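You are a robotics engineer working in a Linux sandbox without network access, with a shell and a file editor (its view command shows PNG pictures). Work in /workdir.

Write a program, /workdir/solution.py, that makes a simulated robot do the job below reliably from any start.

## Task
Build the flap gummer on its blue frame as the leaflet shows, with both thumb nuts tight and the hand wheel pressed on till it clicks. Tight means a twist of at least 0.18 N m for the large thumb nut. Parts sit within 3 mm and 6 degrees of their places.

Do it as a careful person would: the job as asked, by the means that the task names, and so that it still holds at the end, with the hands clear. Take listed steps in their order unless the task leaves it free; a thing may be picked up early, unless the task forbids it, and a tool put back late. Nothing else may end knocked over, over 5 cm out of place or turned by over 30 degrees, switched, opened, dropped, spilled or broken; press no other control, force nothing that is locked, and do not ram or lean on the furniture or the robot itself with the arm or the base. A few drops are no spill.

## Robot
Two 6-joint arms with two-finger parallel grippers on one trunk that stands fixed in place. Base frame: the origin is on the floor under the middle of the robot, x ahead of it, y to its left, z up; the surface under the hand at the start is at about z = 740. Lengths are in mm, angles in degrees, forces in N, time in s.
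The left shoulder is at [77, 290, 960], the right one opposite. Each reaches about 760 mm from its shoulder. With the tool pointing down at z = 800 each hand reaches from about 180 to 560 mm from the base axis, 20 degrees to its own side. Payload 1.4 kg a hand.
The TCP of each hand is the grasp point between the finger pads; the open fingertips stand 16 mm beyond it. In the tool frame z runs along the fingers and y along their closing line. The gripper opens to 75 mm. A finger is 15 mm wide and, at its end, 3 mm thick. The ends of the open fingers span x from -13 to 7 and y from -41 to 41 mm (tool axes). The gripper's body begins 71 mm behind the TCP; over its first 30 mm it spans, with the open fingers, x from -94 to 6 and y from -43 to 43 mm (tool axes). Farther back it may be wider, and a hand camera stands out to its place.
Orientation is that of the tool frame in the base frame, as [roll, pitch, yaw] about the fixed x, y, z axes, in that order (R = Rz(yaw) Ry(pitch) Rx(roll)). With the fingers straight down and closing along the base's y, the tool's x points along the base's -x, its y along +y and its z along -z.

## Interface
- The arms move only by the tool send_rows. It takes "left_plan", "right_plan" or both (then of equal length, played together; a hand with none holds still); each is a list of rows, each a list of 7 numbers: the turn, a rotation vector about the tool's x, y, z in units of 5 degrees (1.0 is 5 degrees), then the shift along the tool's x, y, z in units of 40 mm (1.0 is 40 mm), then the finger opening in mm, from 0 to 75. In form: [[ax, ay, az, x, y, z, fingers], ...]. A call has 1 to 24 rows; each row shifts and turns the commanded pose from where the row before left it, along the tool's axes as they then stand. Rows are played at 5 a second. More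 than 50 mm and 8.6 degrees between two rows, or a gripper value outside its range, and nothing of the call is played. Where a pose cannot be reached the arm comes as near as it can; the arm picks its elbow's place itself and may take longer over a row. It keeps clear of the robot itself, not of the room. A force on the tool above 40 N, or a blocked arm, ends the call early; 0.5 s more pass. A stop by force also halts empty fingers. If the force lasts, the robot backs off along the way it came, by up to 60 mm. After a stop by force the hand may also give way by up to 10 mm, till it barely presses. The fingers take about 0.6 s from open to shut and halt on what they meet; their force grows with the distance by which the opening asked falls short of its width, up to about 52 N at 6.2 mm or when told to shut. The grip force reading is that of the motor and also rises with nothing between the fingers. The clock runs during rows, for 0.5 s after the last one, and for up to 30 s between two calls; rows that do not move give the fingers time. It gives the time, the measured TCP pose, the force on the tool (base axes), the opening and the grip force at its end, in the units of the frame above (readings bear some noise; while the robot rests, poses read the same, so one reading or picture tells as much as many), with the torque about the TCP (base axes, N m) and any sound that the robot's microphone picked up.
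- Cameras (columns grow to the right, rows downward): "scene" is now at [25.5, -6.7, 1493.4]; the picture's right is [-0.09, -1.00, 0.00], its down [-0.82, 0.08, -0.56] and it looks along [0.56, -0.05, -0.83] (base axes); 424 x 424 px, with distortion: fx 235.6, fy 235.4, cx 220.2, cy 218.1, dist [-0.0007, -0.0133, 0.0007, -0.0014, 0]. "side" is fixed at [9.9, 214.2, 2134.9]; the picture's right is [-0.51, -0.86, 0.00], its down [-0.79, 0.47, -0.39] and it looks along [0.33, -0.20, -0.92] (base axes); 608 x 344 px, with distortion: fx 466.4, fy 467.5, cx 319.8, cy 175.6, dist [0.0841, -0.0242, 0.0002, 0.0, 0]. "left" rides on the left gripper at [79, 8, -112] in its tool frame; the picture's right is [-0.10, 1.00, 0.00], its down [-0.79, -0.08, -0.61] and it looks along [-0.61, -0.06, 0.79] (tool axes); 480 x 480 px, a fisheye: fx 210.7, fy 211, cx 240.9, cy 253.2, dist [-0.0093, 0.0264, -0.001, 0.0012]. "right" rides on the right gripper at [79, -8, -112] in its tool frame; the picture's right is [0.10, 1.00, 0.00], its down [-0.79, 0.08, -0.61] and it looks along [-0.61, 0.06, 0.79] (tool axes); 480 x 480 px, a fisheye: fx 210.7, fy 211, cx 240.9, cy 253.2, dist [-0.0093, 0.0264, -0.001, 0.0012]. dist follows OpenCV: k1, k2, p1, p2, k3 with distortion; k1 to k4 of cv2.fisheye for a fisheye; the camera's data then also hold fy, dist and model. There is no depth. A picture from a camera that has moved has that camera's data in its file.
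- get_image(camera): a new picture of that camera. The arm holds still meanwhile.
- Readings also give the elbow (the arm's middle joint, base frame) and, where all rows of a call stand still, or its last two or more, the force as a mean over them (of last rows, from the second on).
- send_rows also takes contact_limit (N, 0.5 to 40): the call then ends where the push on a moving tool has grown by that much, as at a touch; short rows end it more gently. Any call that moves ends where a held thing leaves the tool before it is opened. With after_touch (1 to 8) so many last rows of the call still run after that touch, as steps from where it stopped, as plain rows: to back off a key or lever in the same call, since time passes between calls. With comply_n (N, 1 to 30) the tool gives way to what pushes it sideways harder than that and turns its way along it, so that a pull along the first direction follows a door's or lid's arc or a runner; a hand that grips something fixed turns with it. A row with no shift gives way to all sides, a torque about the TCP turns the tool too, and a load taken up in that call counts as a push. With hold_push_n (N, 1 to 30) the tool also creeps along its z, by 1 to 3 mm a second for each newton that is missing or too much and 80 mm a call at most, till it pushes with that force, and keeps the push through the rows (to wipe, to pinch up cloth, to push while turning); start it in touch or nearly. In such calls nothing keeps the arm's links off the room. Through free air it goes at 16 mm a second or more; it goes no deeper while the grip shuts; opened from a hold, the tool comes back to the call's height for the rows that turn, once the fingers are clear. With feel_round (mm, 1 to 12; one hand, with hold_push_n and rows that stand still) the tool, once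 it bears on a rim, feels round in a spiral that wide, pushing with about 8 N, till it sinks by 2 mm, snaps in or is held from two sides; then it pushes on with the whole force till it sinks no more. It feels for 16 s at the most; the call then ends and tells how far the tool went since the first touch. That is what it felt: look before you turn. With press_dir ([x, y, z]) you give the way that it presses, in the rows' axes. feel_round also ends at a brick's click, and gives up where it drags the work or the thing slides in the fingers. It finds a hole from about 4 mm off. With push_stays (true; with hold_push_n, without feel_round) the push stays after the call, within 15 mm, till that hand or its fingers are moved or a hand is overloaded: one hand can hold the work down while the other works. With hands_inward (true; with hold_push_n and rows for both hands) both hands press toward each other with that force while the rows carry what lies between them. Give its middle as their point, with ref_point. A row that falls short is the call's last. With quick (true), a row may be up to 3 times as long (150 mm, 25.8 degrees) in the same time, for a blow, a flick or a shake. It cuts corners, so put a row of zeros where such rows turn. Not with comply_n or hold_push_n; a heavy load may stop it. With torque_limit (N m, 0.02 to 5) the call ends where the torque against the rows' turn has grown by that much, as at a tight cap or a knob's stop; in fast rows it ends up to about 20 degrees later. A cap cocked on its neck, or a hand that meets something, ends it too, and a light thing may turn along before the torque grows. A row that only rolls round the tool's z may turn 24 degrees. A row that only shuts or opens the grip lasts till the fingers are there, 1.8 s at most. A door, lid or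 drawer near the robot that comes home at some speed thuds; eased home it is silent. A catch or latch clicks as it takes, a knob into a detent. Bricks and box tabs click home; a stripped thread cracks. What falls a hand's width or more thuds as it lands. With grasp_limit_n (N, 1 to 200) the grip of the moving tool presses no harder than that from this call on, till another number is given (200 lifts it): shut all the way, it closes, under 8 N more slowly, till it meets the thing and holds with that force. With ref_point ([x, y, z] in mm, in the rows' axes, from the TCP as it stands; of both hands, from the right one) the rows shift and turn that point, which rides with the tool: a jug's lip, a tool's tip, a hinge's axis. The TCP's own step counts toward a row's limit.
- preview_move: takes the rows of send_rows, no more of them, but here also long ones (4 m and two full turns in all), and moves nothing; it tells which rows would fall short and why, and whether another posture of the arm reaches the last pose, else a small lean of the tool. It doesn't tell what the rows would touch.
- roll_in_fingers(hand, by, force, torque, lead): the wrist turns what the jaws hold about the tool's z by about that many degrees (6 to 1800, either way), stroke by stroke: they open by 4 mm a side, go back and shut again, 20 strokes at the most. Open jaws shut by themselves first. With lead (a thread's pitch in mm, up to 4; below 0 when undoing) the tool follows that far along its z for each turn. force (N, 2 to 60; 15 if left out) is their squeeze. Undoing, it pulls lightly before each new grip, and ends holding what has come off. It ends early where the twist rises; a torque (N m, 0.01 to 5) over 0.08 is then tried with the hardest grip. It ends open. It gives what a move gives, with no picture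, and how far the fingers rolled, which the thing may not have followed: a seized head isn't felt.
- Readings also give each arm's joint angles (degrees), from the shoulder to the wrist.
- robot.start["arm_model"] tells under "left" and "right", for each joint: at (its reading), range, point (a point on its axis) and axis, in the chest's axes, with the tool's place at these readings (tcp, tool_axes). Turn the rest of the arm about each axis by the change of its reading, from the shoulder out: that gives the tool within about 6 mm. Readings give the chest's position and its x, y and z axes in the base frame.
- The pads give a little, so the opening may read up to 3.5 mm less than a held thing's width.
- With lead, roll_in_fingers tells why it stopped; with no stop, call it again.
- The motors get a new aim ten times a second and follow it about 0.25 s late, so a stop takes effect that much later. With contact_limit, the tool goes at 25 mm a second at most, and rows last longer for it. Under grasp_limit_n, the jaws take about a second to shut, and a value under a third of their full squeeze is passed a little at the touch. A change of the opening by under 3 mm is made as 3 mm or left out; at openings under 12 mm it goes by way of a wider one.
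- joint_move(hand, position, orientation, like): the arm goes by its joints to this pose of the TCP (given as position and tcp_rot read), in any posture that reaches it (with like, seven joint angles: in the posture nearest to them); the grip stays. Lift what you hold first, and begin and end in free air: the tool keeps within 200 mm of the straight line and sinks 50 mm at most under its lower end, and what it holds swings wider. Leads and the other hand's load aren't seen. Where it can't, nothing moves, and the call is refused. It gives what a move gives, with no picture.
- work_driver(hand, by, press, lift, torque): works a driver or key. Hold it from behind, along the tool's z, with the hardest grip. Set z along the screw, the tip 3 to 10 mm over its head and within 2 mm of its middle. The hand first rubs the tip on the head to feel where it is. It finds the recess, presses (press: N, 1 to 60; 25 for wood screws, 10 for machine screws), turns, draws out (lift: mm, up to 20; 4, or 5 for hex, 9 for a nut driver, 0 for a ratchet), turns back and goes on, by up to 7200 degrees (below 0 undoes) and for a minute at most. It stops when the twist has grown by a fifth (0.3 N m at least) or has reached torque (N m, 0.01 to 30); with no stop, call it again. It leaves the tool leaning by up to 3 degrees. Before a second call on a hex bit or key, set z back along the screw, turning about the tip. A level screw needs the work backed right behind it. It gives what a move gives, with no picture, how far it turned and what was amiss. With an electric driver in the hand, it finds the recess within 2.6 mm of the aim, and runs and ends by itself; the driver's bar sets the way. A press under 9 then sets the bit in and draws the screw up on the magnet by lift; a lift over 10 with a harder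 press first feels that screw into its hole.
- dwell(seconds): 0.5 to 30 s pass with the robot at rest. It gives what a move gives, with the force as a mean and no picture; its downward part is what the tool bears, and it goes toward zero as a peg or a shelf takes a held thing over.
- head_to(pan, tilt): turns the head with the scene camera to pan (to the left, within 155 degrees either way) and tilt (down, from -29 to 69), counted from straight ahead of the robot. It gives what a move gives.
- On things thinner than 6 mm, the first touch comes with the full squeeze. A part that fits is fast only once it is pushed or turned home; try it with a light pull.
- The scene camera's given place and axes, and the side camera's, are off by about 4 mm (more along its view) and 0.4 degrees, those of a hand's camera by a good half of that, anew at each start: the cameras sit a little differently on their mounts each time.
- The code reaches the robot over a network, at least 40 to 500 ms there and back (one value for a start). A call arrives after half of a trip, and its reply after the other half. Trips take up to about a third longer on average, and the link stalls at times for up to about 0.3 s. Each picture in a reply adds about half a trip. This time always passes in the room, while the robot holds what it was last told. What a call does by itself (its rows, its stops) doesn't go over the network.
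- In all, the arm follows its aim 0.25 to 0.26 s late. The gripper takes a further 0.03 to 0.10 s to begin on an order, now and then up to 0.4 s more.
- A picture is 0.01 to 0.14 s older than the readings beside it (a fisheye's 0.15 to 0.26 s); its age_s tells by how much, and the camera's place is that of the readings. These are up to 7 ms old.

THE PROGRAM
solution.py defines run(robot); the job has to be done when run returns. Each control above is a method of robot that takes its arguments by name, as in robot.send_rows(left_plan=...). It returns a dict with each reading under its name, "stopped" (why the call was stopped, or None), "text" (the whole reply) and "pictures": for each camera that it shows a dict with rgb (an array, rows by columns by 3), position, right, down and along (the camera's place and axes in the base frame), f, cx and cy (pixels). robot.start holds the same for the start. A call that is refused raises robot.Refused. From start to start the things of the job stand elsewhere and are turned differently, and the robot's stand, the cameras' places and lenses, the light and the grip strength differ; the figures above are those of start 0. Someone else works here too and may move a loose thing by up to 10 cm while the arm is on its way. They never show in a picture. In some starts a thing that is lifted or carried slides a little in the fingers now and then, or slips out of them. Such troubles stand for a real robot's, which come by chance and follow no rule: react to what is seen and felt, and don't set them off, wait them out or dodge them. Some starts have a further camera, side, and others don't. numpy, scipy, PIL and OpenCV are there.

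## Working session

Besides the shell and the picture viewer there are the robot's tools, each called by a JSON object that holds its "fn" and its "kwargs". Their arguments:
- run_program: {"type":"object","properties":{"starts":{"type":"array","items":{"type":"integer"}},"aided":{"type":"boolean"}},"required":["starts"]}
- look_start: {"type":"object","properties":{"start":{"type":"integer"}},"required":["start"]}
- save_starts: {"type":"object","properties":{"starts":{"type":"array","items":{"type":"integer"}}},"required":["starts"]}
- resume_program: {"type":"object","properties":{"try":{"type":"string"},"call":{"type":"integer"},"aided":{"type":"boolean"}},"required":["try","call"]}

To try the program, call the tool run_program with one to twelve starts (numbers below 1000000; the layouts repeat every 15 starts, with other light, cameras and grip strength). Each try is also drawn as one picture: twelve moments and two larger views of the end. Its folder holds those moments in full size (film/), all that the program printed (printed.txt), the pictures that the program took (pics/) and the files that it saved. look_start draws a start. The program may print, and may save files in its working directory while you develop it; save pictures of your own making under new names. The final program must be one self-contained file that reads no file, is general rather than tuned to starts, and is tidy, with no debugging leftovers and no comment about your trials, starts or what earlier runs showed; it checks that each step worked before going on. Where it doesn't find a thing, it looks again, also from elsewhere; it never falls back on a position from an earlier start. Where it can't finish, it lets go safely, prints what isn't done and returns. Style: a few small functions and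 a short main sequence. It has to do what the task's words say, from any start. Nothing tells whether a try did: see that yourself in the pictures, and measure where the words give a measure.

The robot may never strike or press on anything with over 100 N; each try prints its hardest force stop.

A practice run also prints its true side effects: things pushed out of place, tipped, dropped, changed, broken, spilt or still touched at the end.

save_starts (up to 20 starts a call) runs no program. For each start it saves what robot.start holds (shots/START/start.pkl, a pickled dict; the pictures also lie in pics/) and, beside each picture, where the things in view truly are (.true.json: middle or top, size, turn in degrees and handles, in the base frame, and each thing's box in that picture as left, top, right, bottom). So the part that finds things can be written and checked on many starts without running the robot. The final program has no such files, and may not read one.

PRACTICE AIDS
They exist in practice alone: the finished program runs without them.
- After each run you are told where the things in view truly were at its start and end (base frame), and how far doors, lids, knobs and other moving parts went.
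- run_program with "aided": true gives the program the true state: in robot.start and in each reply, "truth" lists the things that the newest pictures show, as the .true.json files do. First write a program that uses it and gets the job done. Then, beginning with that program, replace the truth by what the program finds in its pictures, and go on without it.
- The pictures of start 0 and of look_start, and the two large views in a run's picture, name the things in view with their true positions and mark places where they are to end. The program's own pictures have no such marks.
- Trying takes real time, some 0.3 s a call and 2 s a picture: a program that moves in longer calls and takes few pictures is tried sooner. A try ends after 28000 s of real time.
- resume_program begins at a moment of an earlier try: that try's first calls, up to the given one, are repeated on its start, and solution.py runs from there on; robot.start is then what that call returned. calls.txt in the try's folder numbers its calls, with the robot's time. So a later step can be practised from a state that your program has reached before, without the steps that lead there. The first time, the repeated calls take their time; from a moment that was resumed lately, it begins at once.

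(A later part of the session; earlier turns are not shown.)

```bash
cd /workdir; cat src/d_arm.py
```

```text
# ---------------------------------------------------------------- arms

LOWEST = np.array([-145, -88, -72, -178, -80, -118.0])
HIGHEST = np.array([145, 118, 85, -2, 80, 118.0])
UPPER_ARM, FOREARM, WRIST, TOOL = np.array([(0, 0, 264), (245, 0, 60), (0, 0, -74), (-44, 0, -166.3)])
# For each joint: its stiffness in N mm a degree, the middle and half the width of the band of aims in which friction
# holds it, by how much it scatters in a small step, and by how many rows it trails the shoulder.
STIFFNESS = np.array([1400, 1400, 1400, 175, 175, 175])
SAG, SLACK = np.array([0, -.3, -.15, 0, 0, 0]), np.array([.33, 1.5, .85, 1.1, 1.1, .8])
SCATTER, LAG = np.array([.07, .25, .25, .14, .1, .12]), np.array([0, 0, 0, .6, .6, .6])


def links(side, joints):
    """The poses of elbow, wrist and tool for the joint angles of the left (side 1) or right (-1) arm."""
    swing, shoulder, elbow, pitch, roll, spin = np.moveaxis(joints, -1, 0)
    elbow = (shift(60, 300 * side, 960) @ pose(about("z", swing)) @ pose(about("y", shoulder), (20, 0, 0))
             @ pose(about("y", elbow), UPPER_ARM))
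    wrist = elbow @ pose(about("y", pitch), FOREARM)
    return elbow, wrist, wrist @ pose(about("x", roll) @ about("z", spin), WRIST) @ pose(DOWN, TOOL)


def inverse(side, tool):
    """The joint angles for one or many poses of the tool; out of reach, the elbow's goes beyond its range."""
    rotation = tool[..., :3, :3] @ DOWN
    x, y, z = np.moveaxis(tool[..., :3, 3] - rotation @ TOOL - [60, 300 * side, 960], -1, 0)
    swing = np.arctan2(y, x)
    cos, sin = np.cos(swing)[..., None], np.sin(swing)[..., None]
    ahead, aside = cos * rotation[..., 0, :] + sin * rotation[..., 1, :], cos * rotation[..., 1, :] - sin * rotation[..., 0, :]
    pitch = np.arctan2(ahead[..., 2], rotation[..., 2, 2])
    x, z, upper, fore = np.hypot(x, y) - 20 + 74 * np.sin(pitch), z + 74 * np.cos(pitch), norm(UPPER_ARM), norm(FOREARM)
    bend = np.arccos(np.clip((x * x + z * z - upper ** 2 - fore ** 2) / (2 * upper * fore), -1, 1))
    shoulder = np.arctan2(x, z) - np.arctan2(fore * np.sin(bend), upper + fore * np.cos(bend))
    elbow = bend - np.arctan2(FOREARM[0], FOREARM[2])
    return np.degrees(np.stack([swing, shoulder, elbow, pitch - shoulder - elbow, -np.arcsin(aside[..., 2].clip(-1, 1)),
                                np.arctan2(aside[..., 0], aside[..., 1])], -1))


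class Hand:
    """One arm with its gripper and camera. It is steered by its joint angles, which are soft and stick."""

    def __init__(self, robot, name):
        self.robot, self.name, self.side = robot, name, 1 if name == "left" else -1
        self.shoulder = np.array([60, 300 * self.side, 960])
        self.offsets, self.sag, self.slack = np.zeros(6), SAG, SLACK
        self.lead, self.opening, self.held = np.zeros(6), 75.0, None
        self.read(robot.start)
        self.aim = self.joints
        camera = robot.start["pictures"][name]
        axes = turn(rotvec(np.transpose([camera["right"], camera["down"], camera["along"]])))
        self.mount = inv(self.pose) @ pose(axes, camera["position"])

    def read(self, reply):
        name, side = self.name, self.side
        rough = np.delete(reply[name + "_joint angles"], 2) * [-side, 1, 1, 1, side, side] - [0, 0, 90, 90, 90 * side, 0]
        rotation = Rotation.from_euler("xyz", reply[name + "_tcp_rot"], degrees=True).as_matrix()
        self.joints = np.clip(inverse(side, pose(rotation, reply[name + "_position"])), rough - .1, rough + .1)
        self.gap, self.reply = reply[name + "_width"], reply

    def tool_at(self, joints):
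        return links(self.side, joints + self.offsets)[2]

    @property
    def pose(self):
        return self.tool_at(self.joints)

    def joints_for(self, tool):
        return inverse(self.side, tool) - self.offsets

    def margin(self, tool):
        """How far the joints stay from the ends of their ranges at these poses; the elbow's counts less."""
        joints = self.joints_for(tool)
        return (np.minimum(joints - LOWEST, HIGHEST - joints) * [1, 1, .5, 1, 1, 1]).min(-1)

    def nearest(self, tool):
        """The joint angles for a pose, which is leant outward as far as the reach demands."""
        axis = unit(np.cross(tool[:3, 3] - self.shoulder, UP))
        leant = pose(turn(np.outer(np.arange(0, 60, .5), axis)) @ tool[:3, :3], tool[:3, 3])
        return np.clip(self.joints_for(leant[np.minimum(self.margin(leant), 1.5).argmax()]), LOWEST, HIGHEST)

    def hull(self, joints, gap):
        """Points on fingers, gripper and forearm."""
        elbow, wrist, tool = links(self.side, joints + self.offsets)
        under = [(x, y, z) for x, z in ((40, -35), (100, 15), (160, 25), (220, 20)) for y in (-25, 25)]
        motors = [(x, y, z) for x in (-95, -30, 35) for y in (-30, 30) for z in (-105, -30)]
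        gripper = np.vstack([finger_points(round(gap)), HOUSING])
        return np.concatenate([carry(tool, gripper), carry(elbow, under), carry(wrist, motors)], -2)

    def slopes(self, joints, place):
        """How the tool turns, and how a place on it shifts, for a degree of each joint."""
        tools = self.tool_at(joints + np.eye(7, 6, -1) / 100)
        marks = tools @ inv(tools[0]) @ shift(*place)
        return difference(marks[0], marks[1:]) * 100

    def look(self):
        return View(self.robot.get_image(camera=self.name)["pictures"][self.name], self)

    def jump(self, joints):
        """Goes by the joints; afterwards the aim is known for certain."""
        goal = links(self.side, joints)[2]
        angles = Rotation.from_matrix(goal[:3, :3]).as_euler("xyz", degrees=True)
        self.read(self.robot.joint_move(hand=self.name, position=goal[:3, 3].tolist(), orientation=angles.tolist()))
        self.aim = joints

    def rows(self, aims):
        """The rows that lead the aim through these joint angles."""
        rows = []
        for aim in np.clip(aims, LOWEST, HIGHEST):
            for count in itertools.count(1):
                poses = links(self.side, np.linspace(self.aim, aim, count + 1))[2]
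                steps = difference(poses[:-1], poses[1:])
                if norm(steps[:, :3]).max() < 8.4 and norm(steps[:, 3:]).max() < 48:
                    break
            rows += [[*step.tolist(), float(self.opening)] for step in steps / [5, 5, 5, 40, 40, 40]]
            self.aim = aim
        return rows

    def play(self, aims):
        rows = self.rows(aims)
        for first in range(0, len(rows), 24):
            self.read(self.robot.send_rows(**{self.name + "_plan": rows[first:first + 24]}))
            if self.reply["stopped"] or "out of reach" in self.reply["text"]:
                reason = self.reply["stopped"] or "out of reach"
                self.jump(self.joints)
                raise Trouble(f"the {self.name} arm was stopped: {reason}")

    def give(self, joints, place, force, torque=(0, 0, 0)):
        """By how much the joints give way when the tool exerts a force at a place, and a torque in N mm."""
        slopes = self.slopes(joints, place)
        return (np.degrees(slopes[:, 3:]) @ force + slopes[:, :3] @ torque) / STIFFNESS

    def bias(self, joints):
        """By how much the aim has to lead the joints to bear the arm and what it holds, and to push as intended."""
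        if not self.held:
            return self.sag + self.lead
        place = (self.tool_at(joints) @ self.held.local)[:3, 3]
        return self.sag + self.lead + self.give(joints, place, UP * KINDS[self.held.kind].weight)

    def follow(self, path, free=True):
        """Drags the joints through these angles, then lets them rest in the middle of their friction. In free air,
        what they fall short by corrects the idea of that friction."""
        aims, start, stuck, way = [], self.joints, self.joints, np.zeros(6)
        for goal, speed in zip(path, np.gradient([start, *path, path[-1]], axis=0)[1:]):
            moving = np.abs(goal - stuck) > .08
            way, stuck = np.where(moving, np.sign(goal - stuck), way), np.where(moving, goal, stuck)
            rest = stuck + self.bias(stuck)
            aims.append(rest + way * self.slack + LAG * speed)
        self.play([*aims, *[rest + way * self.slack] * 2, rest])
        if free:
            short = np.clip(way * (stuck - self.joints), -.8, .8)
            short = np.where(np.abs(self.joints - start) < .1, np.maximum(short, .3 * SLACK * np.abs(way)), short)
            self.slack = np.clip(self.slack + .4 * short, .7 * SLACK, 1.8 * SLACK)
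            self.sag = np.clip(self.sag + .3 * short * way, SAG - SLACK, SAG + SLACK)

    def glide(self, path, pace=1.0, free=True):
        """Follows a path of joint angles with a soft start and stop; pace 1 is about 170 mm a second."""
        path = np.vstack([self.joints, *path])
        tools = self.tool_at(path)
        steps = difference(tools[:-1], tools[1:])
        gone = np.cumsum([0, *np.maximum(norm(steps[:, :3]) / 6.5, norm(steps[:, 3:]) / 34) + 1e-6]) / pace
        count = int(gone[-1] + min(4, 1 + 2 * gone[-1]))
        speeds = np.minimum(np.minimum(np.arange(count), np.arange(count)[::-1]) + .7, 3.5)
        times = np.cumsum(speeds) / speeds.sum() * gone[-1]
        self.follow(np.transpose([np.interp(times, gone, angles) for angles in path.T]), free)

    def way(self, start, goal):
        return [self.nearest(tool) for tool in line(start, goal)]

    def move(self, goal, pace=1.0, free=True):
        self.glide(self.way(self.pose, goal), pace, free)

    def grip(self, opening):
        rows, self.opening = 3 + int(abs(opening - self.gap) / 25), opening
        self.play([self.joints + self.bias(self.joints)] * rows)

    def settle(self, goal, place, spread, dip=False, tries=6):
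        """Brings the tool to a pose with as few joints as will do. spread: the turns and the shifts at a place
        that are tolerable. With dip the shoulder stays, so that the goal is reached later by that joint alone."""
        for _ in range(tries):
            here = carry(self.pose @ inv(goal), place)[0]
            error = np.r_[rotvec(goal @ inv(self.pose)), place - here] / spread
            slopes, choices = self.slopes(self.joints, here) / spread, []
            for moved in itertools.product((0, 1), (1,) if dip else (0, 1), *[(0, 1)] * 4):
                step = np.linalg.lstsq(slopes.T * moved, error, rcond=None)[0]
                noise = SCATTER * norm(slopes) * moved * [1, not dip, 1, 1, 1, 1]
                choices.append((norm(error - step @ slopes) ** 2 + noise @ noise + .2 * sum(moved), step))
            step = min(choices, key=lambda choice: choice[0])[1] * [1, not dip, 1, 1, 1, 1]
            if np.abs(step).max() < .08 or choices[0][0] < 1.2:
                return
            self.follow([self.joints + step + np.sign(step.round(3)) * .05])

    def dip(self, place, depth):
        """Lowers a place on the tool by the shoulder alone, which keeps the other joints' errors out of it."""
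        angle = -depth / self.slopes(self.joints, place)[1, 5]
        self.glide([self.joints + np.eye(6)[1] * angle], .1, False)
```

```bash
cd /workdir; cat src/f_planning.py
```

```text
# ---------------------------------------------------------------- planning

Grasp = collections.namedtuple("Grasp", "tool width cost")
Leg = collections.namedtuple("Leg", "hand grasp opening source target")
PAD = shift(2, 0, -9)
UPRIGHT_REACH = 436


def clearance(points, things):
    """How far each set of points keeps from the things and the robot's mount, which count as solid down to the bench."""
    gaps = np.full(points.shape[:-1], 25.0)
    for thing in [*things, Thing("mount", on_bench(0, 0, 0))]:
        shape, where, corners = thing.shape, thing.pose, thing.corners
        near = ((points > corners.min(0) - [25, 25, 200]) & (points < corners.max(0) + 25)).all(-1)
        if near.any():
            normals = shape.normals @ where[:3, :3].T
            offsets = shape.offsets + normals @ where[:3, 3] + 1e3 * (normals[:, 2] < -.3)
            outside = points[near].astype(np.float32) @ normals.T.astype(np.float32) - offsets.astype(np.float32)
            gaps[near] = np.minimum(gaps[near], np.maximum.reduceat(outside, shape.first, 1).min(1))
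    return gaps.min(-1)


@functools.lru_cache
def grasps(kind):
    """The ways to hold a part, with the tool's pose in the part's axes. Those at 45 degrees also suit a fallen part."""
    found, tip, size = [], finger(1, 0)[0].corners, SHAPES[kind].high
    flips = (0, 180) if KINDS[kind].period == 360 else (0,)
    tilts = (*range(-50, 51, 10), -45, 45, 53, 56, 59, *([-135, 135] if kind == "block" else []))
    for axis, width, height, lowest, reach in KINDS[kind].grips:
        half, usual = size[int(axis == "x")], axis == KINDS[kind].grips[0][0]
        for flip, tilt in itertools.product(flips, tilts):
            offs = {-reach: 5, reach: 5, 0: 0} | ({3 - half: 12} if tilt >= 50 and "roller" not in kind else {})
            for off, cost in offs.items():
                tool = pose(about("y", -tilt) @ DOWN, (off, 0, height)) @ PAD
                x, _, z = carry(tool, tip).T
                beyond = max(0, (x * np.sign(tilt)).max() - half + .5) * np.sign(tilt) * (tilt % 90 == 45)
                raised = max(0, lowest - z.min()) if abs(tilt) < 90 else min(0, size[2] - .5 - z.max())
                found.append(Grasp(pose(about("z", flip + 90 * (axis == "x"))) @ shift(-beyond, 0, raised) @ tool,
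                                   width, cost + 3 * (not usual)))
    return found


def strain(hand, tools, rise, steepest=62):
    """How awkward it is for an arm to take these poses and to rise straight up from them."""
    tilts = np.degrees(np.arccos(-tools[..., 2, 2].clip(-1, 1)))
    costs, able = np.full(tilts.shape, np.inf), tilts < steepest
    margins = np.minimum(hand.margin(tools[able]), hand.margin(shift(z=rise) @ tools[able]))
    costs[able] = np.where(margins > 1.5, 8 * np.exp(-np.abs(margins) / 8), np.inf)
    return costs + (tilts / 40) ** 2


def crowding(hand, tool, gap, things, least):
    """How near the hand comes to the things and the bench at this pose, as a cost."""
    hull = hand.hull(hand.joints_for(tool), gap)
    heights = hull[:, 2] - BENCH
    room = min(clearance(hull, things), np.where(norm(hull - tool[:3, 3]) < 60, 10 * heights + 20, heights - 1).min())
    return 5 * np.exp(-room / 3) if room > least else np.inf


class Station:
    """Places at which a part may rest, with what it costs to have each hand and grasp there. The fingers open by
    play on each side; at a place that is askew, they turn the part by that much as they shut."""

    def __init__(self, hands, kind, places, things, rise=30, play=8, least=2, askew=0, steepest=62):
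        self.hands, self.grasps, self.things, self.least = hands, grasps(kind), things, least
        self.poses = np.reshape(places, (-1, 1, 4, 4)) @ symmetries(kind)
        self.tools = self.poses[:, :, None] @ np.array([grasp.tool for grasp in self.grasps])
        askew = np.radians(np.abs(askew) + np.zeros(len(self.poses)))[:, None]
        widths = [grasp.width for grasp in self.grasps] / np.cos(askew) + 15 * np.tan(askew)
        self.openings = np.minimum(widths + 2 * play, 75)
        extra = np.where(widths < 68, 25 * askew, np.inf)[:, None]
        self.costs = np.array([strain(hand, self.tools, rise, steepest) + extra for hand in hands])
        self.checked = np.zeros(self.costs.shape, bool)

    def best(self):
        """The cost for each place and each pair of hand and grasp."""
        return np.hstack(self.costs.min(2))

    def check(self, place, pair):
        """Gives the part's best pose for this pair, and whether its cost already included the crowding."""
        side, grasp = divmod(pair, len(self.grasps))
        at = side, place, self.costs[side, place, :, grasp].argmin(), grasp
        known, self.checked[at] = self.checked[at], True
        if not known:
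            self.costs[at] += crowding(self.hands[side], self.tools[at[1:]], self.openings[place, grasp], self.things, self.least)
        return self.poses[at[1:3]], known


def route(*stations):
    """The cheapest way of a part through these stations, as its cost and its legs."""
    hands, ways = stations[0].hands, stations[0].grasps
    price = np.tile([grasp.cost for grasp in ways], len(hands)) + 8
    for _ in range(800):
        totals, choices = np.zeros(1), []
        for here, there in zip(stations, stations[1:]):
            holding = totals[:, None] + here.best() + price
            arriving = holding.min(0) + there.best()
            totals = arriving.min(1)
            choices.insert(0, (here, there, holding.argmin(0), arriving.argmin(1)))
        if not np.isfinite(totals.min()):
            break
        place, legs, sure = totals.argmin(), [], True
        for here, there, origins, pairs in choices:
            pair, (side, grasp) = pairs[place], divmod(pairs[place], len(ways))
            (target, a), (source, b) = there.check(place, pair), here.check(origins[pair], pair)
            place, sure = origins[pair], sure and a and b
            legs.insert(0, Leg(hands[side], ways[grasp], here.openings[place, grasp], source, target))
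        if sure:
            return totals.min(), legs
    return np.inf, []


def start_station(work, part):
    askew = [0] if "roller" in part.kind or not KINDS[part.kind].period else [0, -15, 15, -30, 30, -42, 42]
    places = pose(about("z", askew) @ part.pose[:3, :3], part.place)
    return Station(work.hands, part.kind, places, work.besides(part), askew=askew)


def seat_station(work, kind, where, things):
    """A part's seat; a nut needs a hand that stands upright over it and can turn all round."""
    rise = max(KINDS[kind].gates, default=0) + 12 + BENCH - where[..., 2, 3].max()
    station = Station(work.hands, kind, where, things, max(rise, 25), 3, -2, steepest=5 if kind == "nut" else 62)
    for hand, costs in zip(work.hands, station.costs):
        costs += np.inf if kind == "nut" and norm((where[:3, 3] - hand.shoulder)[:2]) > UPRIGHT_REACH + 20 else 0
    return station


def free_station(work, part, ways):
    """Free places on the bench at which a part may be set down in these stances."""
    bench, shape, places = work.bench, part.shape, []
    room = bench.room([*work.reserved, *(thing.corners for thing in work.besides(part))])
    reach = np.min([norm(bench.places - hand.shoulder[:2]) for hand in work.hands], 0)
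    merit = np.where(room > 20 + shape.high[:2].min(), np.minimum(room - shape.radius, 45) - np.abs(reach - 390) / 6, -np.inf)
    while len(places) < 36 and merit.max() > -150:
        places.append(bench.places.reshape(-1, 2)[merit.argmax()])
        merit[norm(bench.places - places[-1]) < 50] = -np.inf
    poses = [on_bench(*place, yaw) @ shift(z=-carry(way, shape.corners)[:, 2].min()) @ way
             for place in places for way in ways for yaw in range(0, KINDS[part.kind].period or 1, 30)]
    poses = [where for where in poses if bench.at(room, carry(where, shape.points[::5])).min() > 20]
    return Station(work.hands, part.kind, poses or [on_bench(2000, 0, 0)], work.besides(part))


def plan(work, part, goal, direct=True):
    """The cost and the legs that take a part to its goal, straight or by way of free places."""
    source = start_station(work, part)
    routes = [route(source, goal) if direct else (np.inf, [])]
    if routes[0][0] > 21 and "roller" not in part.kind:
        upright = free_station(work, part, stances(part.kind)[:1])
        first = free_station(work, part, stances(part.kind)[1:3]) if part.pose[2, 2] < -.5 else upright
        routes += [route(source, first, goal)]
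        routes += [route(source, first, upright, goal)] if routes[1][0] > 36 else []
    return min(routes, key=lambda item: item[0])
```

```bash
cd /workdir; cat src/g_handling.py
```

```text
# ---------------------------------------------------------------- handling parts

class Work:
    """The robot's hands and what is known about the bench."""

    def __init__(self, robot):
        self.hands, self.frame = [Hand(robot, "left"), Hand(robot, "right")], Thing("frame", on_bench(0, 0, 0))
        self.things, self.bench, self.reserved, self.disturbed = [self.frame], None, [], False

    @property
    def mounted(self):
        return [thing for thing in self.things if thing.on is self.frame]

    @property
    def loose(self):
        return [thing for thing in self.besides(self.frame) if thing.kind in KINDS and not thing.on]

    def besides(self, *things):
        return [thing for thing in self.things if thing not in things]

    def in_frame(self, part):
        return (inv(self.frame.pose) @ part.pose)[:3, 3]


def lifted(tool, height):
    return shift(z=height - tool[2, 3]) @ tool


def park(work, hand):
    joints = np.array([60 * hand.side, -25, 15, -10, 0, 0.0])
    if np.abs(hand.joints - joints).max() > 8:
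        cross(work, hand, hand.tool_at(joints))


def travel(work, hand, goal):
    """Takes a hand up, over everything and down to a pose, once the other hand is out of the way."""
    park(work, work.hands[hand.side > 0])
    cross(work, hand, goal)


def cross(work, hand, goal):
    start, load = hand.pose, carry(hand.held.local, hand.held.shape.points[::9]) if hand.held else np.zeros((1, 3))
    for height in max(start[2, 3], goal[2, 3]) + np.arange(0, 260, 20):
        over = np.linspace(*(hand.nearest(lifted(tool, height)) for tool in (start, goal)), 24)
        points = np.hstack([hand.hull(over, max(hand.gap, hand.opening)), carry(hand.tool_at(over), load)])
        low, inner = points[points[..., 2] < BENCH + 150], hand.tool_at(over)[:, :2, 3]
        midway = (norm(low[:, :2] - inner[0]) > 130) & (norm(low[:, :2] - inner[-1]) > 130)
        if (clearance(points, work.besides(hand.held)).min() > 18 and points[..., 2].min() > BENCH + 50
                and not (work.bench and work.bench.at(work.bench.strange, low[midway]).any())):
            break
    hand.glide([*hand.way(start, lifted(start, height)), *over, *hand.way(lifted(goal, height), goal)])
    hand.jump(hand.aim)


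def track(work, view, thing, spread, reach=0, guess=None):
    """Fits a thing in a view near where it is thought to be."""
    kind, others = KINDS[thing.kind], work.besides(thing)
    guess, start = thing.pose if guess is None else guess, thing.pose
    spread = np.where(["roller" not in thing.kind, 1, kind.period, 1, 1, 1], spread, .01)
    try:
        if reach:
            guess = start = slide(view, thing.shape, guess, reach, others)[0]
        return refine(view, thing.shape, guess, spread, others, start=start)
    except Trouble:
        return Fit(view, guess, 0, None)


def see_frame(work, view, reach=0):
    frame = work.frame
    guess, fits = levelled("frame", frame.pose), []
    for wider, yaw in ((reach, 0), (10, 0), (25, 0), (25, -5), (25, 5)):
        fits.append(track(work, view, frame, [1, 1, 3, 5, 5, 4], wider, guess @ pose(about("z", yaw))))
        if fits[-1].share > .38:
            break
    fit = max(fits, key=lambda fit: fit.share)
    if fit.share < .27:
        raise Trouble("the frame is not where it was")
    frame.put(fit.pose)


def see_held(work, view):
    """Measures how the held part lies in the fingers, which leave it free only along their pads."""
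    hand, part = view.hand, view.hand.held
    closing, start, fits = np.abs(part.local[1, :3]), part.local, []
    for tilt, x, z in ((0, 0, 0), (0, -5, 0), (0, 5, 0), (0, 0, 5), (-12, 0, 0), (12, 0, 0)):
        part.local = inv(PAD) @ pose(about("y", tilt), (x, 0, z)) @ PAD @ start
        fits.append(track(work, view, part, np.r_[.7 + 3 * closing, 3 - 2.6 * closing]))
        if fits[0].share > .48:
            break
    fit = max(fits, key=lambda fit: fit.share + .04 * (fit is fits[0]))
    part.put(fit.pose, hand)
    if fit.share < .25:
        part.local = start
        raise Trouble(f"the {part.kind} is not in the fingers as it was")


def see_lying(work, hand, part, reach):
    """Measures where a part lies, and which way round."""
    view, flips = hand.look(), (0, 180) if KINDS[part.kind].period == 360 and reach > 9 else (0,)
    spread = in_axes(part.pose, [1, 1, 6, reach / 2 + 1, reach / 2 + 1, 2.5])
    fit = max((track(work, view, part, spread, reach, pose(about("z", flip) @ part.pose[:3, :3], part.place)) for flip in flips),
              key=lambda fit: fit.share)
    if fit.share < .33:
        raise Trouble(f"the {part.kind} is not where it was")
    part.put(fit.pose)


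def pick(work, part, leg):
    """Takes a part up, unless it turns out to lie so differently that a new plan is due."""
    hand, grasp, expected = leg.hand, leg.grasp, part.pose
    approach = inv(part.pose) @ leg.source @ grasp.tool

    def goal():
        return pose((levelled(part.kind, part.pose) @ approach)[:3, :3], (part.pose @ approach)[:3, 3])

    hand.opening = 75
    travel(work, hand, shift(z=75) @ goal())
    see_lying(work, hand, part, 20)
    off = difference(expected, part.pose)
    if norm(off[:3]) > 12 or norm(off[3:]) > 15 or hand.margin(goal()) < .5:
        part.put(levelled(part.kind, part.pose))
        return False
    hand.opening = next((gap for gap in range(min(75, round(grasp.width) + 36), int(leg.opening), -6)
                         if clearance(carry(goal(), finger_points(gap)), work.besides(part)) > 8), leg.opening)
    hand.move(shift(z=part.corners[:, 2].max() + 22 - goal()[2, 3]) @ goal(), .6)
    see_lying(work, hand, part, 0)
    hand.move(goal(), .3)
    hand.settle(goal(), goal()[:3, 3], np.array([2, 2, 2, 1.5, 1.5, 1.2]), tries=3)
    off = difference(hand.pose, goal()) * [0, 1, 0, 1, 0, 1]
    hand.grip(grasp.width - 3 if part.kind == "buffer" else 0)
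    if abs(hand.gap - grasp.width + 1) > 3.5 or hand.reply[hand.name + "_grip_force"] < 4:
        raise Trouble(f"the fingers did not get the {part.kind}")
    hand.held = part
    part.put(hand.pose @ nudge(off) @ inv(grasp.tool), hand)
    hand.move(shift(z=35) @ hand.pose, .6)
    return True


def holding(hand, where):
    """The tool's pose that brings the held part to where."""
    return where @ inv(hand.held.local)


def let_go(hand, on=None, play=5, away=40 * UP):
    part, hand.held = hand.held, None
    part.put(part.pose, on)
    hand.grip(min(75, hand.gap + 2 * play))
    hand.move(shift(*away) @ hand.pose, .5, False)


def lower(hand, goal, free=True):
    """Goes to a pose in short stages, each of which makes up for the error of the one before."""
    for stage in line(hand.pose, goal, 24):
        hand.move(stage, .3, free)


def set_down(work, hand, where):
    part = hand.held
    travel(work, hand, holding(hand, shift(z=30) @ where))
    with contextlib.suppress(Trouble):
        see_held(work, hand.look())
    lower(hand, holding(hand, shift(z=8) @ where))
    hand.move(holding(hand, shift(z=-3) @ where), .2, False)
    let_go(hand, play=8)
    part.put(levelled(part.kind, part.pose))


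def line_up(work, hand, where, dip):
    """Brings the held part to a pose in the frame's axes, by what the camera sees of both."""
    turns = min(1.5, 45 / hand.held.shape.radius)
    for _ in range(2):
        view, before = hand.look(), hand.joints
        see_held(work, view)
        see_frame(work, view)
        goal = work.frame.pose @ where
        hand.settle(holding(hand, goal), goal[:3, 3], np.array([1.2, 1.2, turns, .6, .6, .6]), dip, 4)
        if np.abs(hand.joints - before).max() < .7:
            break


def enter(work, hand, seat, gate, depth=4):
    """Lines the held part up over the mouth of a fit and lowers it in; tries to either side if it catches."""
    part, mouth = hand.held, shift(z=gate - seat[2, 3]) @ seat
    for x, y in ((0, 0), (0, 0), (.9, 0), (-.9, 0), (0, 1.3), (0, -1.3), (1.7, 0), (-1.7, 0)):
        lower(hand, holding(hand, work.frame.pose @ shift(z=7) @ mouth))
        line_up(work, hand, shift(x, y) @ mouth, True)
        hand.dip(part.place, work.in_frame(part)[2] - gate + 10)
        if work.in_frame(part)[2] < max(gate - depth, seat[2, 3] + 2.5):
            return
    raise Trouble(f"the {part.kind} does not go in")


def arrive(work, hand, where):
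    """Brings the held part to a pose in the frame's axes, from afar."""
    travel(work, hand, holding(hand, work.frame.pose @ where))
    view = hand.look()
    see_held(work, view)
    see_frame(work, view, 12)


def mount(work, hand, seat):
    """Lowers the held part to its seat and lets go of it."""
    part, frame = hand.held, work.frame
    gates, level = KINDS[part.kind].gates, seat[2, 3]
    arrive(work, hand, shift(z=gates[0] + 30 - level) @ seat)
    for gate in gates:
        enter(work, hand, seat, gate)
    for _ in range(3):
        lower(hand, holding(hand, frame.pose @ shift(z=-5) @ seat), False)
        if work.in_frame(part)[2] < level + 2.5:
            return let_go(hand, frame, 3.5, (gates[0] + 15 - level) * UP)
        line_up(work, hand, shift(z=work.in_frame(part)[2] + 1 - level) @ seat, False)
    raise Trouble(f"the {part.kind} sticks on its way down")


def seated(work, hand, part, seat):
    """Looks whether a part sits at its seat."""
    part.put(work.frame.pose @ seat, work.frame)
    view = hand.look()
    see_frame(work, view)
    fit = track(work, view, part, [2, 2, 2, 2, 2, 2])
    off = difference(part.pose, fit.pose)
    return fit.share > .22 and norm(off[:3]) < 6 and norm(off[3:]) < 6
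```

```bash
cd /workdir; cat src/h_survey.py src/i_frame.py src/j_fasten.py src/k_main.py
```

```text
# ---------------------------------------------------------------- looking over the bench

# Where the left hand looks from, and mirrored the right: swing and reach from the shoulder, tilt and turn of the tool.
TOUR = [(110, 340, 15, 0), (90, 300, 5, -20), (75, 440, 30, 0), (50, 330, 10, 30), (40, 470, 35, -10), (15, 330, 10, 0),
        (10, 480, 35, 45), (-10, 330, 5, 50), (-20, 480, 40, -10), (-25, 400, 20, -60), (-45, 470, 40, 20), (-55, 330, 10, -30)]


def glance(work, hand, swing, reach, tilt, spin):
    """A view from high over the bench."""
    around = about("z", swing)
    travel(work, hand, pose(around @ about("z", spin) @ about("y", -tilt) @ DOWN, hand.shoulder + around @ [reach, 0, -35]))
    return hand.look()


def look_at(work, place):
    """Views of a place from two sides, by the nearer hand."""
    hand = min(work.hands, key=lambda hand: norm(hand.shoulder - place))
    x, y, _ = place - hand.shoulder
    swing, reach = np.degrees(np.arctan2(y, x)), np.clip(np.hypot(x, y) - 40, 260, 570)
    return [glance(work, hand, swing + s * 2500 / reach, reach, (reach - 260) / 7, -s * 25) for s in BOTH]


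def find_frame(work, views):
    """Finds the frame, and with its help the errors of the arms."""
    for hand in work.hands:
        align_camera(hand, [view for view in views if view.hand is hand][:8])
    fits = frame_fits(views, work.mounted)
    work.frame.put(levelled("frame", fits[0].pose))
    calibrate(work.hands, [(work.frame, fits)])
    return [(work.frame, fits)]


def look_closer(work, tops, found):
    """Goes through the weak sightings and the unexplained spots for what is still missing."""
    bench, ways = work.bench, {kind: stances(kind)[:None if work.disturbed else 1] for kind in KINDS}
    work.things = things = work.besides(*[part for part in work.loose if part.shape.radius < 45 and bench.around(part.corners) < .7])
    found = found + [identify(tops, kind, place, things, ways[kind])
                     for kind in KINDS if missing(things, kind) for place in bench.spots(tops, things)]
    tried, visited = [], [np.zeros(3)]
    for support, kind, fits in sorted(found, key=lambda item: -item[0]):
        new = newcomer(things, kind, fits)
        if new and support > .15 and len(visited) < 8 and min(norm(hand.shoulder - new.place) for hand in work.hands) < 840:
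            if norm(visited - new.place).min() > 60:
                visited.append(new.place)
                tops += [TopView(view) for view in look_at(work, new.place)]
            share, _, fits = identify(tops, kind, new.place, things, ways[kind])
            tried.append((share * min(1, bench.around(new.corners) + .3) ** 2, kind, fits))
            add_things(things, tried, .42)
    add_things(things, tried, .3)


def survey(work):
    """Looks over the whole bench and finds all that is not yet mounted."""
    views = []
    for hand in work.hands:
        hand.opening = 75
        views += [glance(work, hand, swing * hand.side, reach, tilt, spin * hand.side) for swing, reach, tilt, spin in TOUR]
    seen, tops = find_frame(work, views), [TopView(view) for view in views]
    work.things, work.bench = work.besides(*work.loose), Bench(tops, work.frame)
    things = work.things
    found = sightings(tops, work.bench, [kind for kind in KINDS if missing(things, kind) and kind != "brass roller"], things)
    calibrate(work.hands, seen + add_things(things, found, .45) + add_furniture(tops, things))
    work.bench.account_for(tops, things)
    look_closer(work, tops, found)
    add_furniture(tops, work.things)
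    work.bench.account_for(tops, work.things)


def search(work, kind, place):
    """Looks for a lost part around a place, and failing that all over the bench."""
    work.disturbed = True
    tops = [TopView(view) for view in look_at(work, place)]
    places = [spot for spot in work.bench.spots(tops, work.things) if norm((spot - place)[:2]) < 220]
    found = [identify(tops, kind, spot, work.things, stances(kind)) for spot in places]
    if not add_things(work.things, found + sightings(tops, work.bench, [kind], work.things), .38):
        survey(work)


# ---------------------------------------------------------------- bringing the frame within reach

OUTLINE = np.array([(x, y, 0) for x in range(-105, 106, 15) for y in range(-70, 71, 14) if abs(x) == 105 or abs(y) == 70])
# The room that the hand wheel needs, and the friction of the frame on the bench: its force and its lever.
APRON = np.mgrid[105:171:13, -25:56:16, 0:1].reshape(3, -1).T
DRAG, LEVER = 20.0, 100.0


def way_to(start, site):
    """The frame's poses on its way to a site; it turns only when it has left its neighbours behind."""
    via = shift(*.35 * (site - start)[:3, 3]) @ start
    return np.array([start, *line(start, via, 16), *line(via, site, 16)])


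def swept(path, margin):
    """The frame's corners along a path, and with a margin at its end."""
    return [*carry(path, OUTLINE), carry(path[-1], OUTLINE + margin * np.sign(OUTLINE)), carry(path[-1], APRON)]


def in_the_way(work, path):
    chart = work.bench.covered(swept(path, 14), 12)
    return [part for part in work.loose if part.kind not in ("brass roller", "red roller", "table")
            and work.bench.at(chart, part.corners).any()]


def choose_site(work):
    """The way to the place on the bench at which the frame is best put together."""
    bench, start, seats = work.bench, levelled("frame", work.frame.pose), dict(STEPS)
    x, y, yaw = np.mgrid[-300:61:12, -320:321:20, -180:181:15].reshape(3, -1)
    sites = pose(about("z", yaw) @ start[:3, :3], start[:3, 3] + np.c_[x, y, 0 * x])
    studs = carry(sites, [seat[:3, 3] for kind, seat in STEPS if kind == "nut"])
    reach = np.min([norm((studs - hand.shoulder)[..., :2]) for hand in work.hands], 0).max(1)
    fixed = [thing.corners for thing in work.things if thing.kind in ("rack", "rest", "table")]
    room, margins = bench.room(fixed, False), bench.at(bench.room(fixed), carry(sites, OUTLINE)).min(1)
    costs = (np.hypot(x, y) / 25 + np.abs(yaw) / 12 + 5 * ((x != 0) | (y != 0) | (yaw != 0))
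             + np.maximum(reach - UPRIGHT_REACH + 12, 0) / 1.5 + np.where(margins > 3, np.maximum(30 - margins, 0) / 5, np.inf))
    least, likely, best = min(8, bench.at(room, carry(start, OUTLINE)).min()), np.argsort(costs)[:3000], (np.inf, start[None])
    costs[likely] += np.hstack([2 * seat_station(work, "wheel", sites[some] @ seats["wheel"], []).best().min(1)
                                for some in np.array_split(likely, 30)])
    for i in likely[np.argsort(costs[likely])]:
        path = way_to(start, sites[i])
        if costs[i] < best[0] and bench.at(room, carry(path, OUTLINE)).min() >= least:
            cost = costs[i] + 2.5 * len(in_the_way(work, path))
            if cost < best[0]:
                best = min(best, (cost + hindrance(work, sites[i]), path), key=lambda item: item[0])
    return best[1]


def hindrance(work, site):
    """What the rollers, which cannot be set down on the way, and the hand wheel cost beyond the least with the frame here."""
    seats, frame = dict(STEPS), [Thing("frame", site)]
    wheel = seat_station(work, "wheel", site @ shift(20) @ seats["wheel"], frame)
    routes = [route(wheel, wheel), *[route(start_station(work, part), seat_station(work, part.kind, site @ seats[part.kind], frame))
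                                     for part in work.loose if "roller" in part.kind]]
    return sum(np.clip(cost - 15, 0, 200) for cost, _ in routes)


def best_handle(work, path):
    """The hand and the hold across two posts that take the frame farthest along a path, and how many poses far."""
    choices, others = [], work.besides(work.frame)
    for hand, end, flip, lean, tilt in itertools.product(work.hands, BOTH, (0, 180), (0, -8, 8, -16, 16), range(-30, 46, 15)):
        handle = pose(about("z", flip) @ about("x", lean) @ about("y", -tilt) @ DOWN, (90 * end, 15.4, 92)) @ PAD
        costs = strain(hand, path @ handle, 30)
        count = np.argmin([*np.isfinite(costs), False])
        if count > 1:
            choices.append((2 * (len(path) - count) + costs[:count].max() + (lean / 6) ** 2, count, hand, handle))
    for _, count, hand, handle in sorted(choices, key=lambda choice: choice[0]):
        if all(np.isfinite(crowding(hand, where @ handle, 75, others, 5)) for where in path[:count:2]):
            return hand, handle, count
    raise Trouble("the frame is out of reach")


def take_frame(work, hand, handle):
    hand.opening = 75
    travel(work, hand, shift(z=85) @ work.frame.pose @ handle)
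    see_frame(work, hand.look(), 20)
    hand.move(shift(z=45) @ work.frame.pose @ handle, .5)
    see_frame(work, hand.look())
    goal = work.frame.pose @ handle
    lower(hand, goal)
    hand.settle(goal, goal[:3, 3], np.array([2, 2, 2, 2, 2, 3]), tries=3)
    hand.grip(0)
    if not 54 < hand.gap < 68:
        raise Trouble("the fingers did not get the frame")


def drag(work, hand, path):
    """Slides the gripped frame along a path, leading the soft joints by what the friction takes."""
    frame, learned = work.frame, np.zeros(6)
    hold = inv(path[0]) @ hand.pose
    for before, after in zip(path, path[1:]):
        joints, step = hand.nearest(after @ hold), np.r_[(after - before)[:3, 3], LEVER * np.radians(difference(before, after)[2])]
        pull = DRAG * unit(step)
        hand.lead = learned + hand.give(joints, after[:3, 3] + 50 * UP, pull[:3], LEVER * pull[3] * UP)
        hand.glide([joints], .3, False)
        learned = np.clip(learned + .4 * (joints - hand.joints), -6, 6)
        frame.put(levelled("frame", hand.pose @ inv(hold)))
        if abs(hand.gap - 61) > 9:
            raise Trouble("the frame slid in the fingers")


def release(hand, away=50 * UP):
    """Stops pushing, opens the fingers and takes them away."""
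    hand.lead, hand.held = np.zeros(6), None
    hand.grip(hand.opening)
    hand.grip(min(75, hand.gap + 16))
    hand.move(shift(*away) @ hand.pose, .5, False)


def bring_frame(work):
    """Clears a way and slides the frame to where both hands can work on it."""
    for _ in range(6):
        path = choose_site(work)
        if norm(difference(path[0], path[-1])) < 1:
            break
        work.reserved = swept(path, 25)
        for part in sorted(in_the_way(work, path), key=lambda part: norm(part.place)):
            deliver(work, part.kind, path[-1] @ dict(STEPS)[part.kind], part)
        hand, handle, count = best_handle(work, path)
        with contextlib.suppress(Trouble):
            take_frame(work, hand, handle)
            drag(work, hand, path[:count] @ inv(path[0]) @ levelled("frame", work.frame.pose))
        release(hand, 70 * UP)
        see_frame(work, hand.look(), 20)
    work.reserved = swept(work.frame.pose[None], 25)


# ---------------------------------------------------------------- thumb nuts and hand wheel

def screw_on(work, hand, seat):
    raise Trouble("no nuts yet")


def press_on(work, hand, seat):
    """Slides the held hand wheel on to the roller's shaft and presses till it clicks."""
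    wheel, frame = hand.held, work.frame
    arrive(work, hand, shift(32, 0, 12) @ seat)
    for y, z in ((0, 0), (0, 0), (0, 1.3), (0, -1.3), (1.3, 0), (-1.3, 0)):
        hand.lead = np.zeros(6)
        lower(hand, holding(hand, frame.pose @ shift(19) @ seat))
        line_up(work, hand, shift(18, y, z) @ seat, False)
        for force in (0, 4, 8, 12, 16, 20, 25, 30):
            out = work.in_frame(wheel)[0] - seat[0, 3]
            if force > 4 and out > 11:
                break
            goal = holding(hand, frame.pose @ shift(max(out - 9, -3)) @ seat)
            hand.lead = hand.give(hand.joints, wheel.place, -force * frame.pose[:3, 0])
            hand.move(goal, .1, False)
            if "click" in hand.reply["text"]:
                hand.lead = np.zeros(6)
                hand.grip(0)
                return let_go(hand, frame, 8, frame.pose[:3, :3] @ [30, 0, 30])
    raise Trouble("the hand wheel does not click")


# ---------------------------------------------------------------- the job

TRIES = 12


def recover(work, part, leg):
    """After a mishap: puts a part that is still held back where it came from, or else looks for it."""
    hand, place = leg.hand, part.place
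    hand.lead = np.zeros(6)
    if hand.held and abs(hand.gap - leg.grasp.width) < 5:
        with contextlib.suppress(Trouble):
            hand.move(shift(z=max(0, BENCH + 150 - part.corners[:, 2].min())) @ hand.pose, .5, False)
            return set_down(work, hand, leg.source)
    release(hand)
    work.things.remove(part)
    search(work, part.kind, place)


def deliver(work, kind, seat, aside=None):
    """Takes a part of a kind to a seat. A part that is named is only set aside, to where that is easy later."""
    for _ in range(TRIES):
        parts = [part for part in work.loose if part.kind == kind and aside in (None, part)]
        if not parts:
            if aside:
                return
            survey(work)
            continue
        where = seat if aside else work.frame.pose @ seat
        plans = [plan(work, part, seat_station(work, kind, where, [] if aside else work.besides(part)), not aside) for part in parts]
        (_, legs), part = min(zip(plans, parts), key=lambda item: item[0][0])
        if not legs:
            raise Trouble(f"the {kind} is out of reach")
        leg = legs[0]
        try:
            if not pick(work, part, leg):
                continue
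            if len(legs) > 1:
                set_down(work, leg.hand, leg.target)
                if aside:
                    return
                continue
            fitted = seat @ inv(where) @ leg.target
            {"nut": screw_on, "wheel": press_on}.get(kind, mount)(work, leg.hand, fitted)
            if not seated(work, leg.hand, part, fitted):
                raise Trouble(f"the {kind} does not sit at its place")
            return
        except Trouble as trouble:
            print(f"{trouble}; trying again")
            recover(work, part, leg)
    raise Trouble(f"the {kind} could not be fitted")
```

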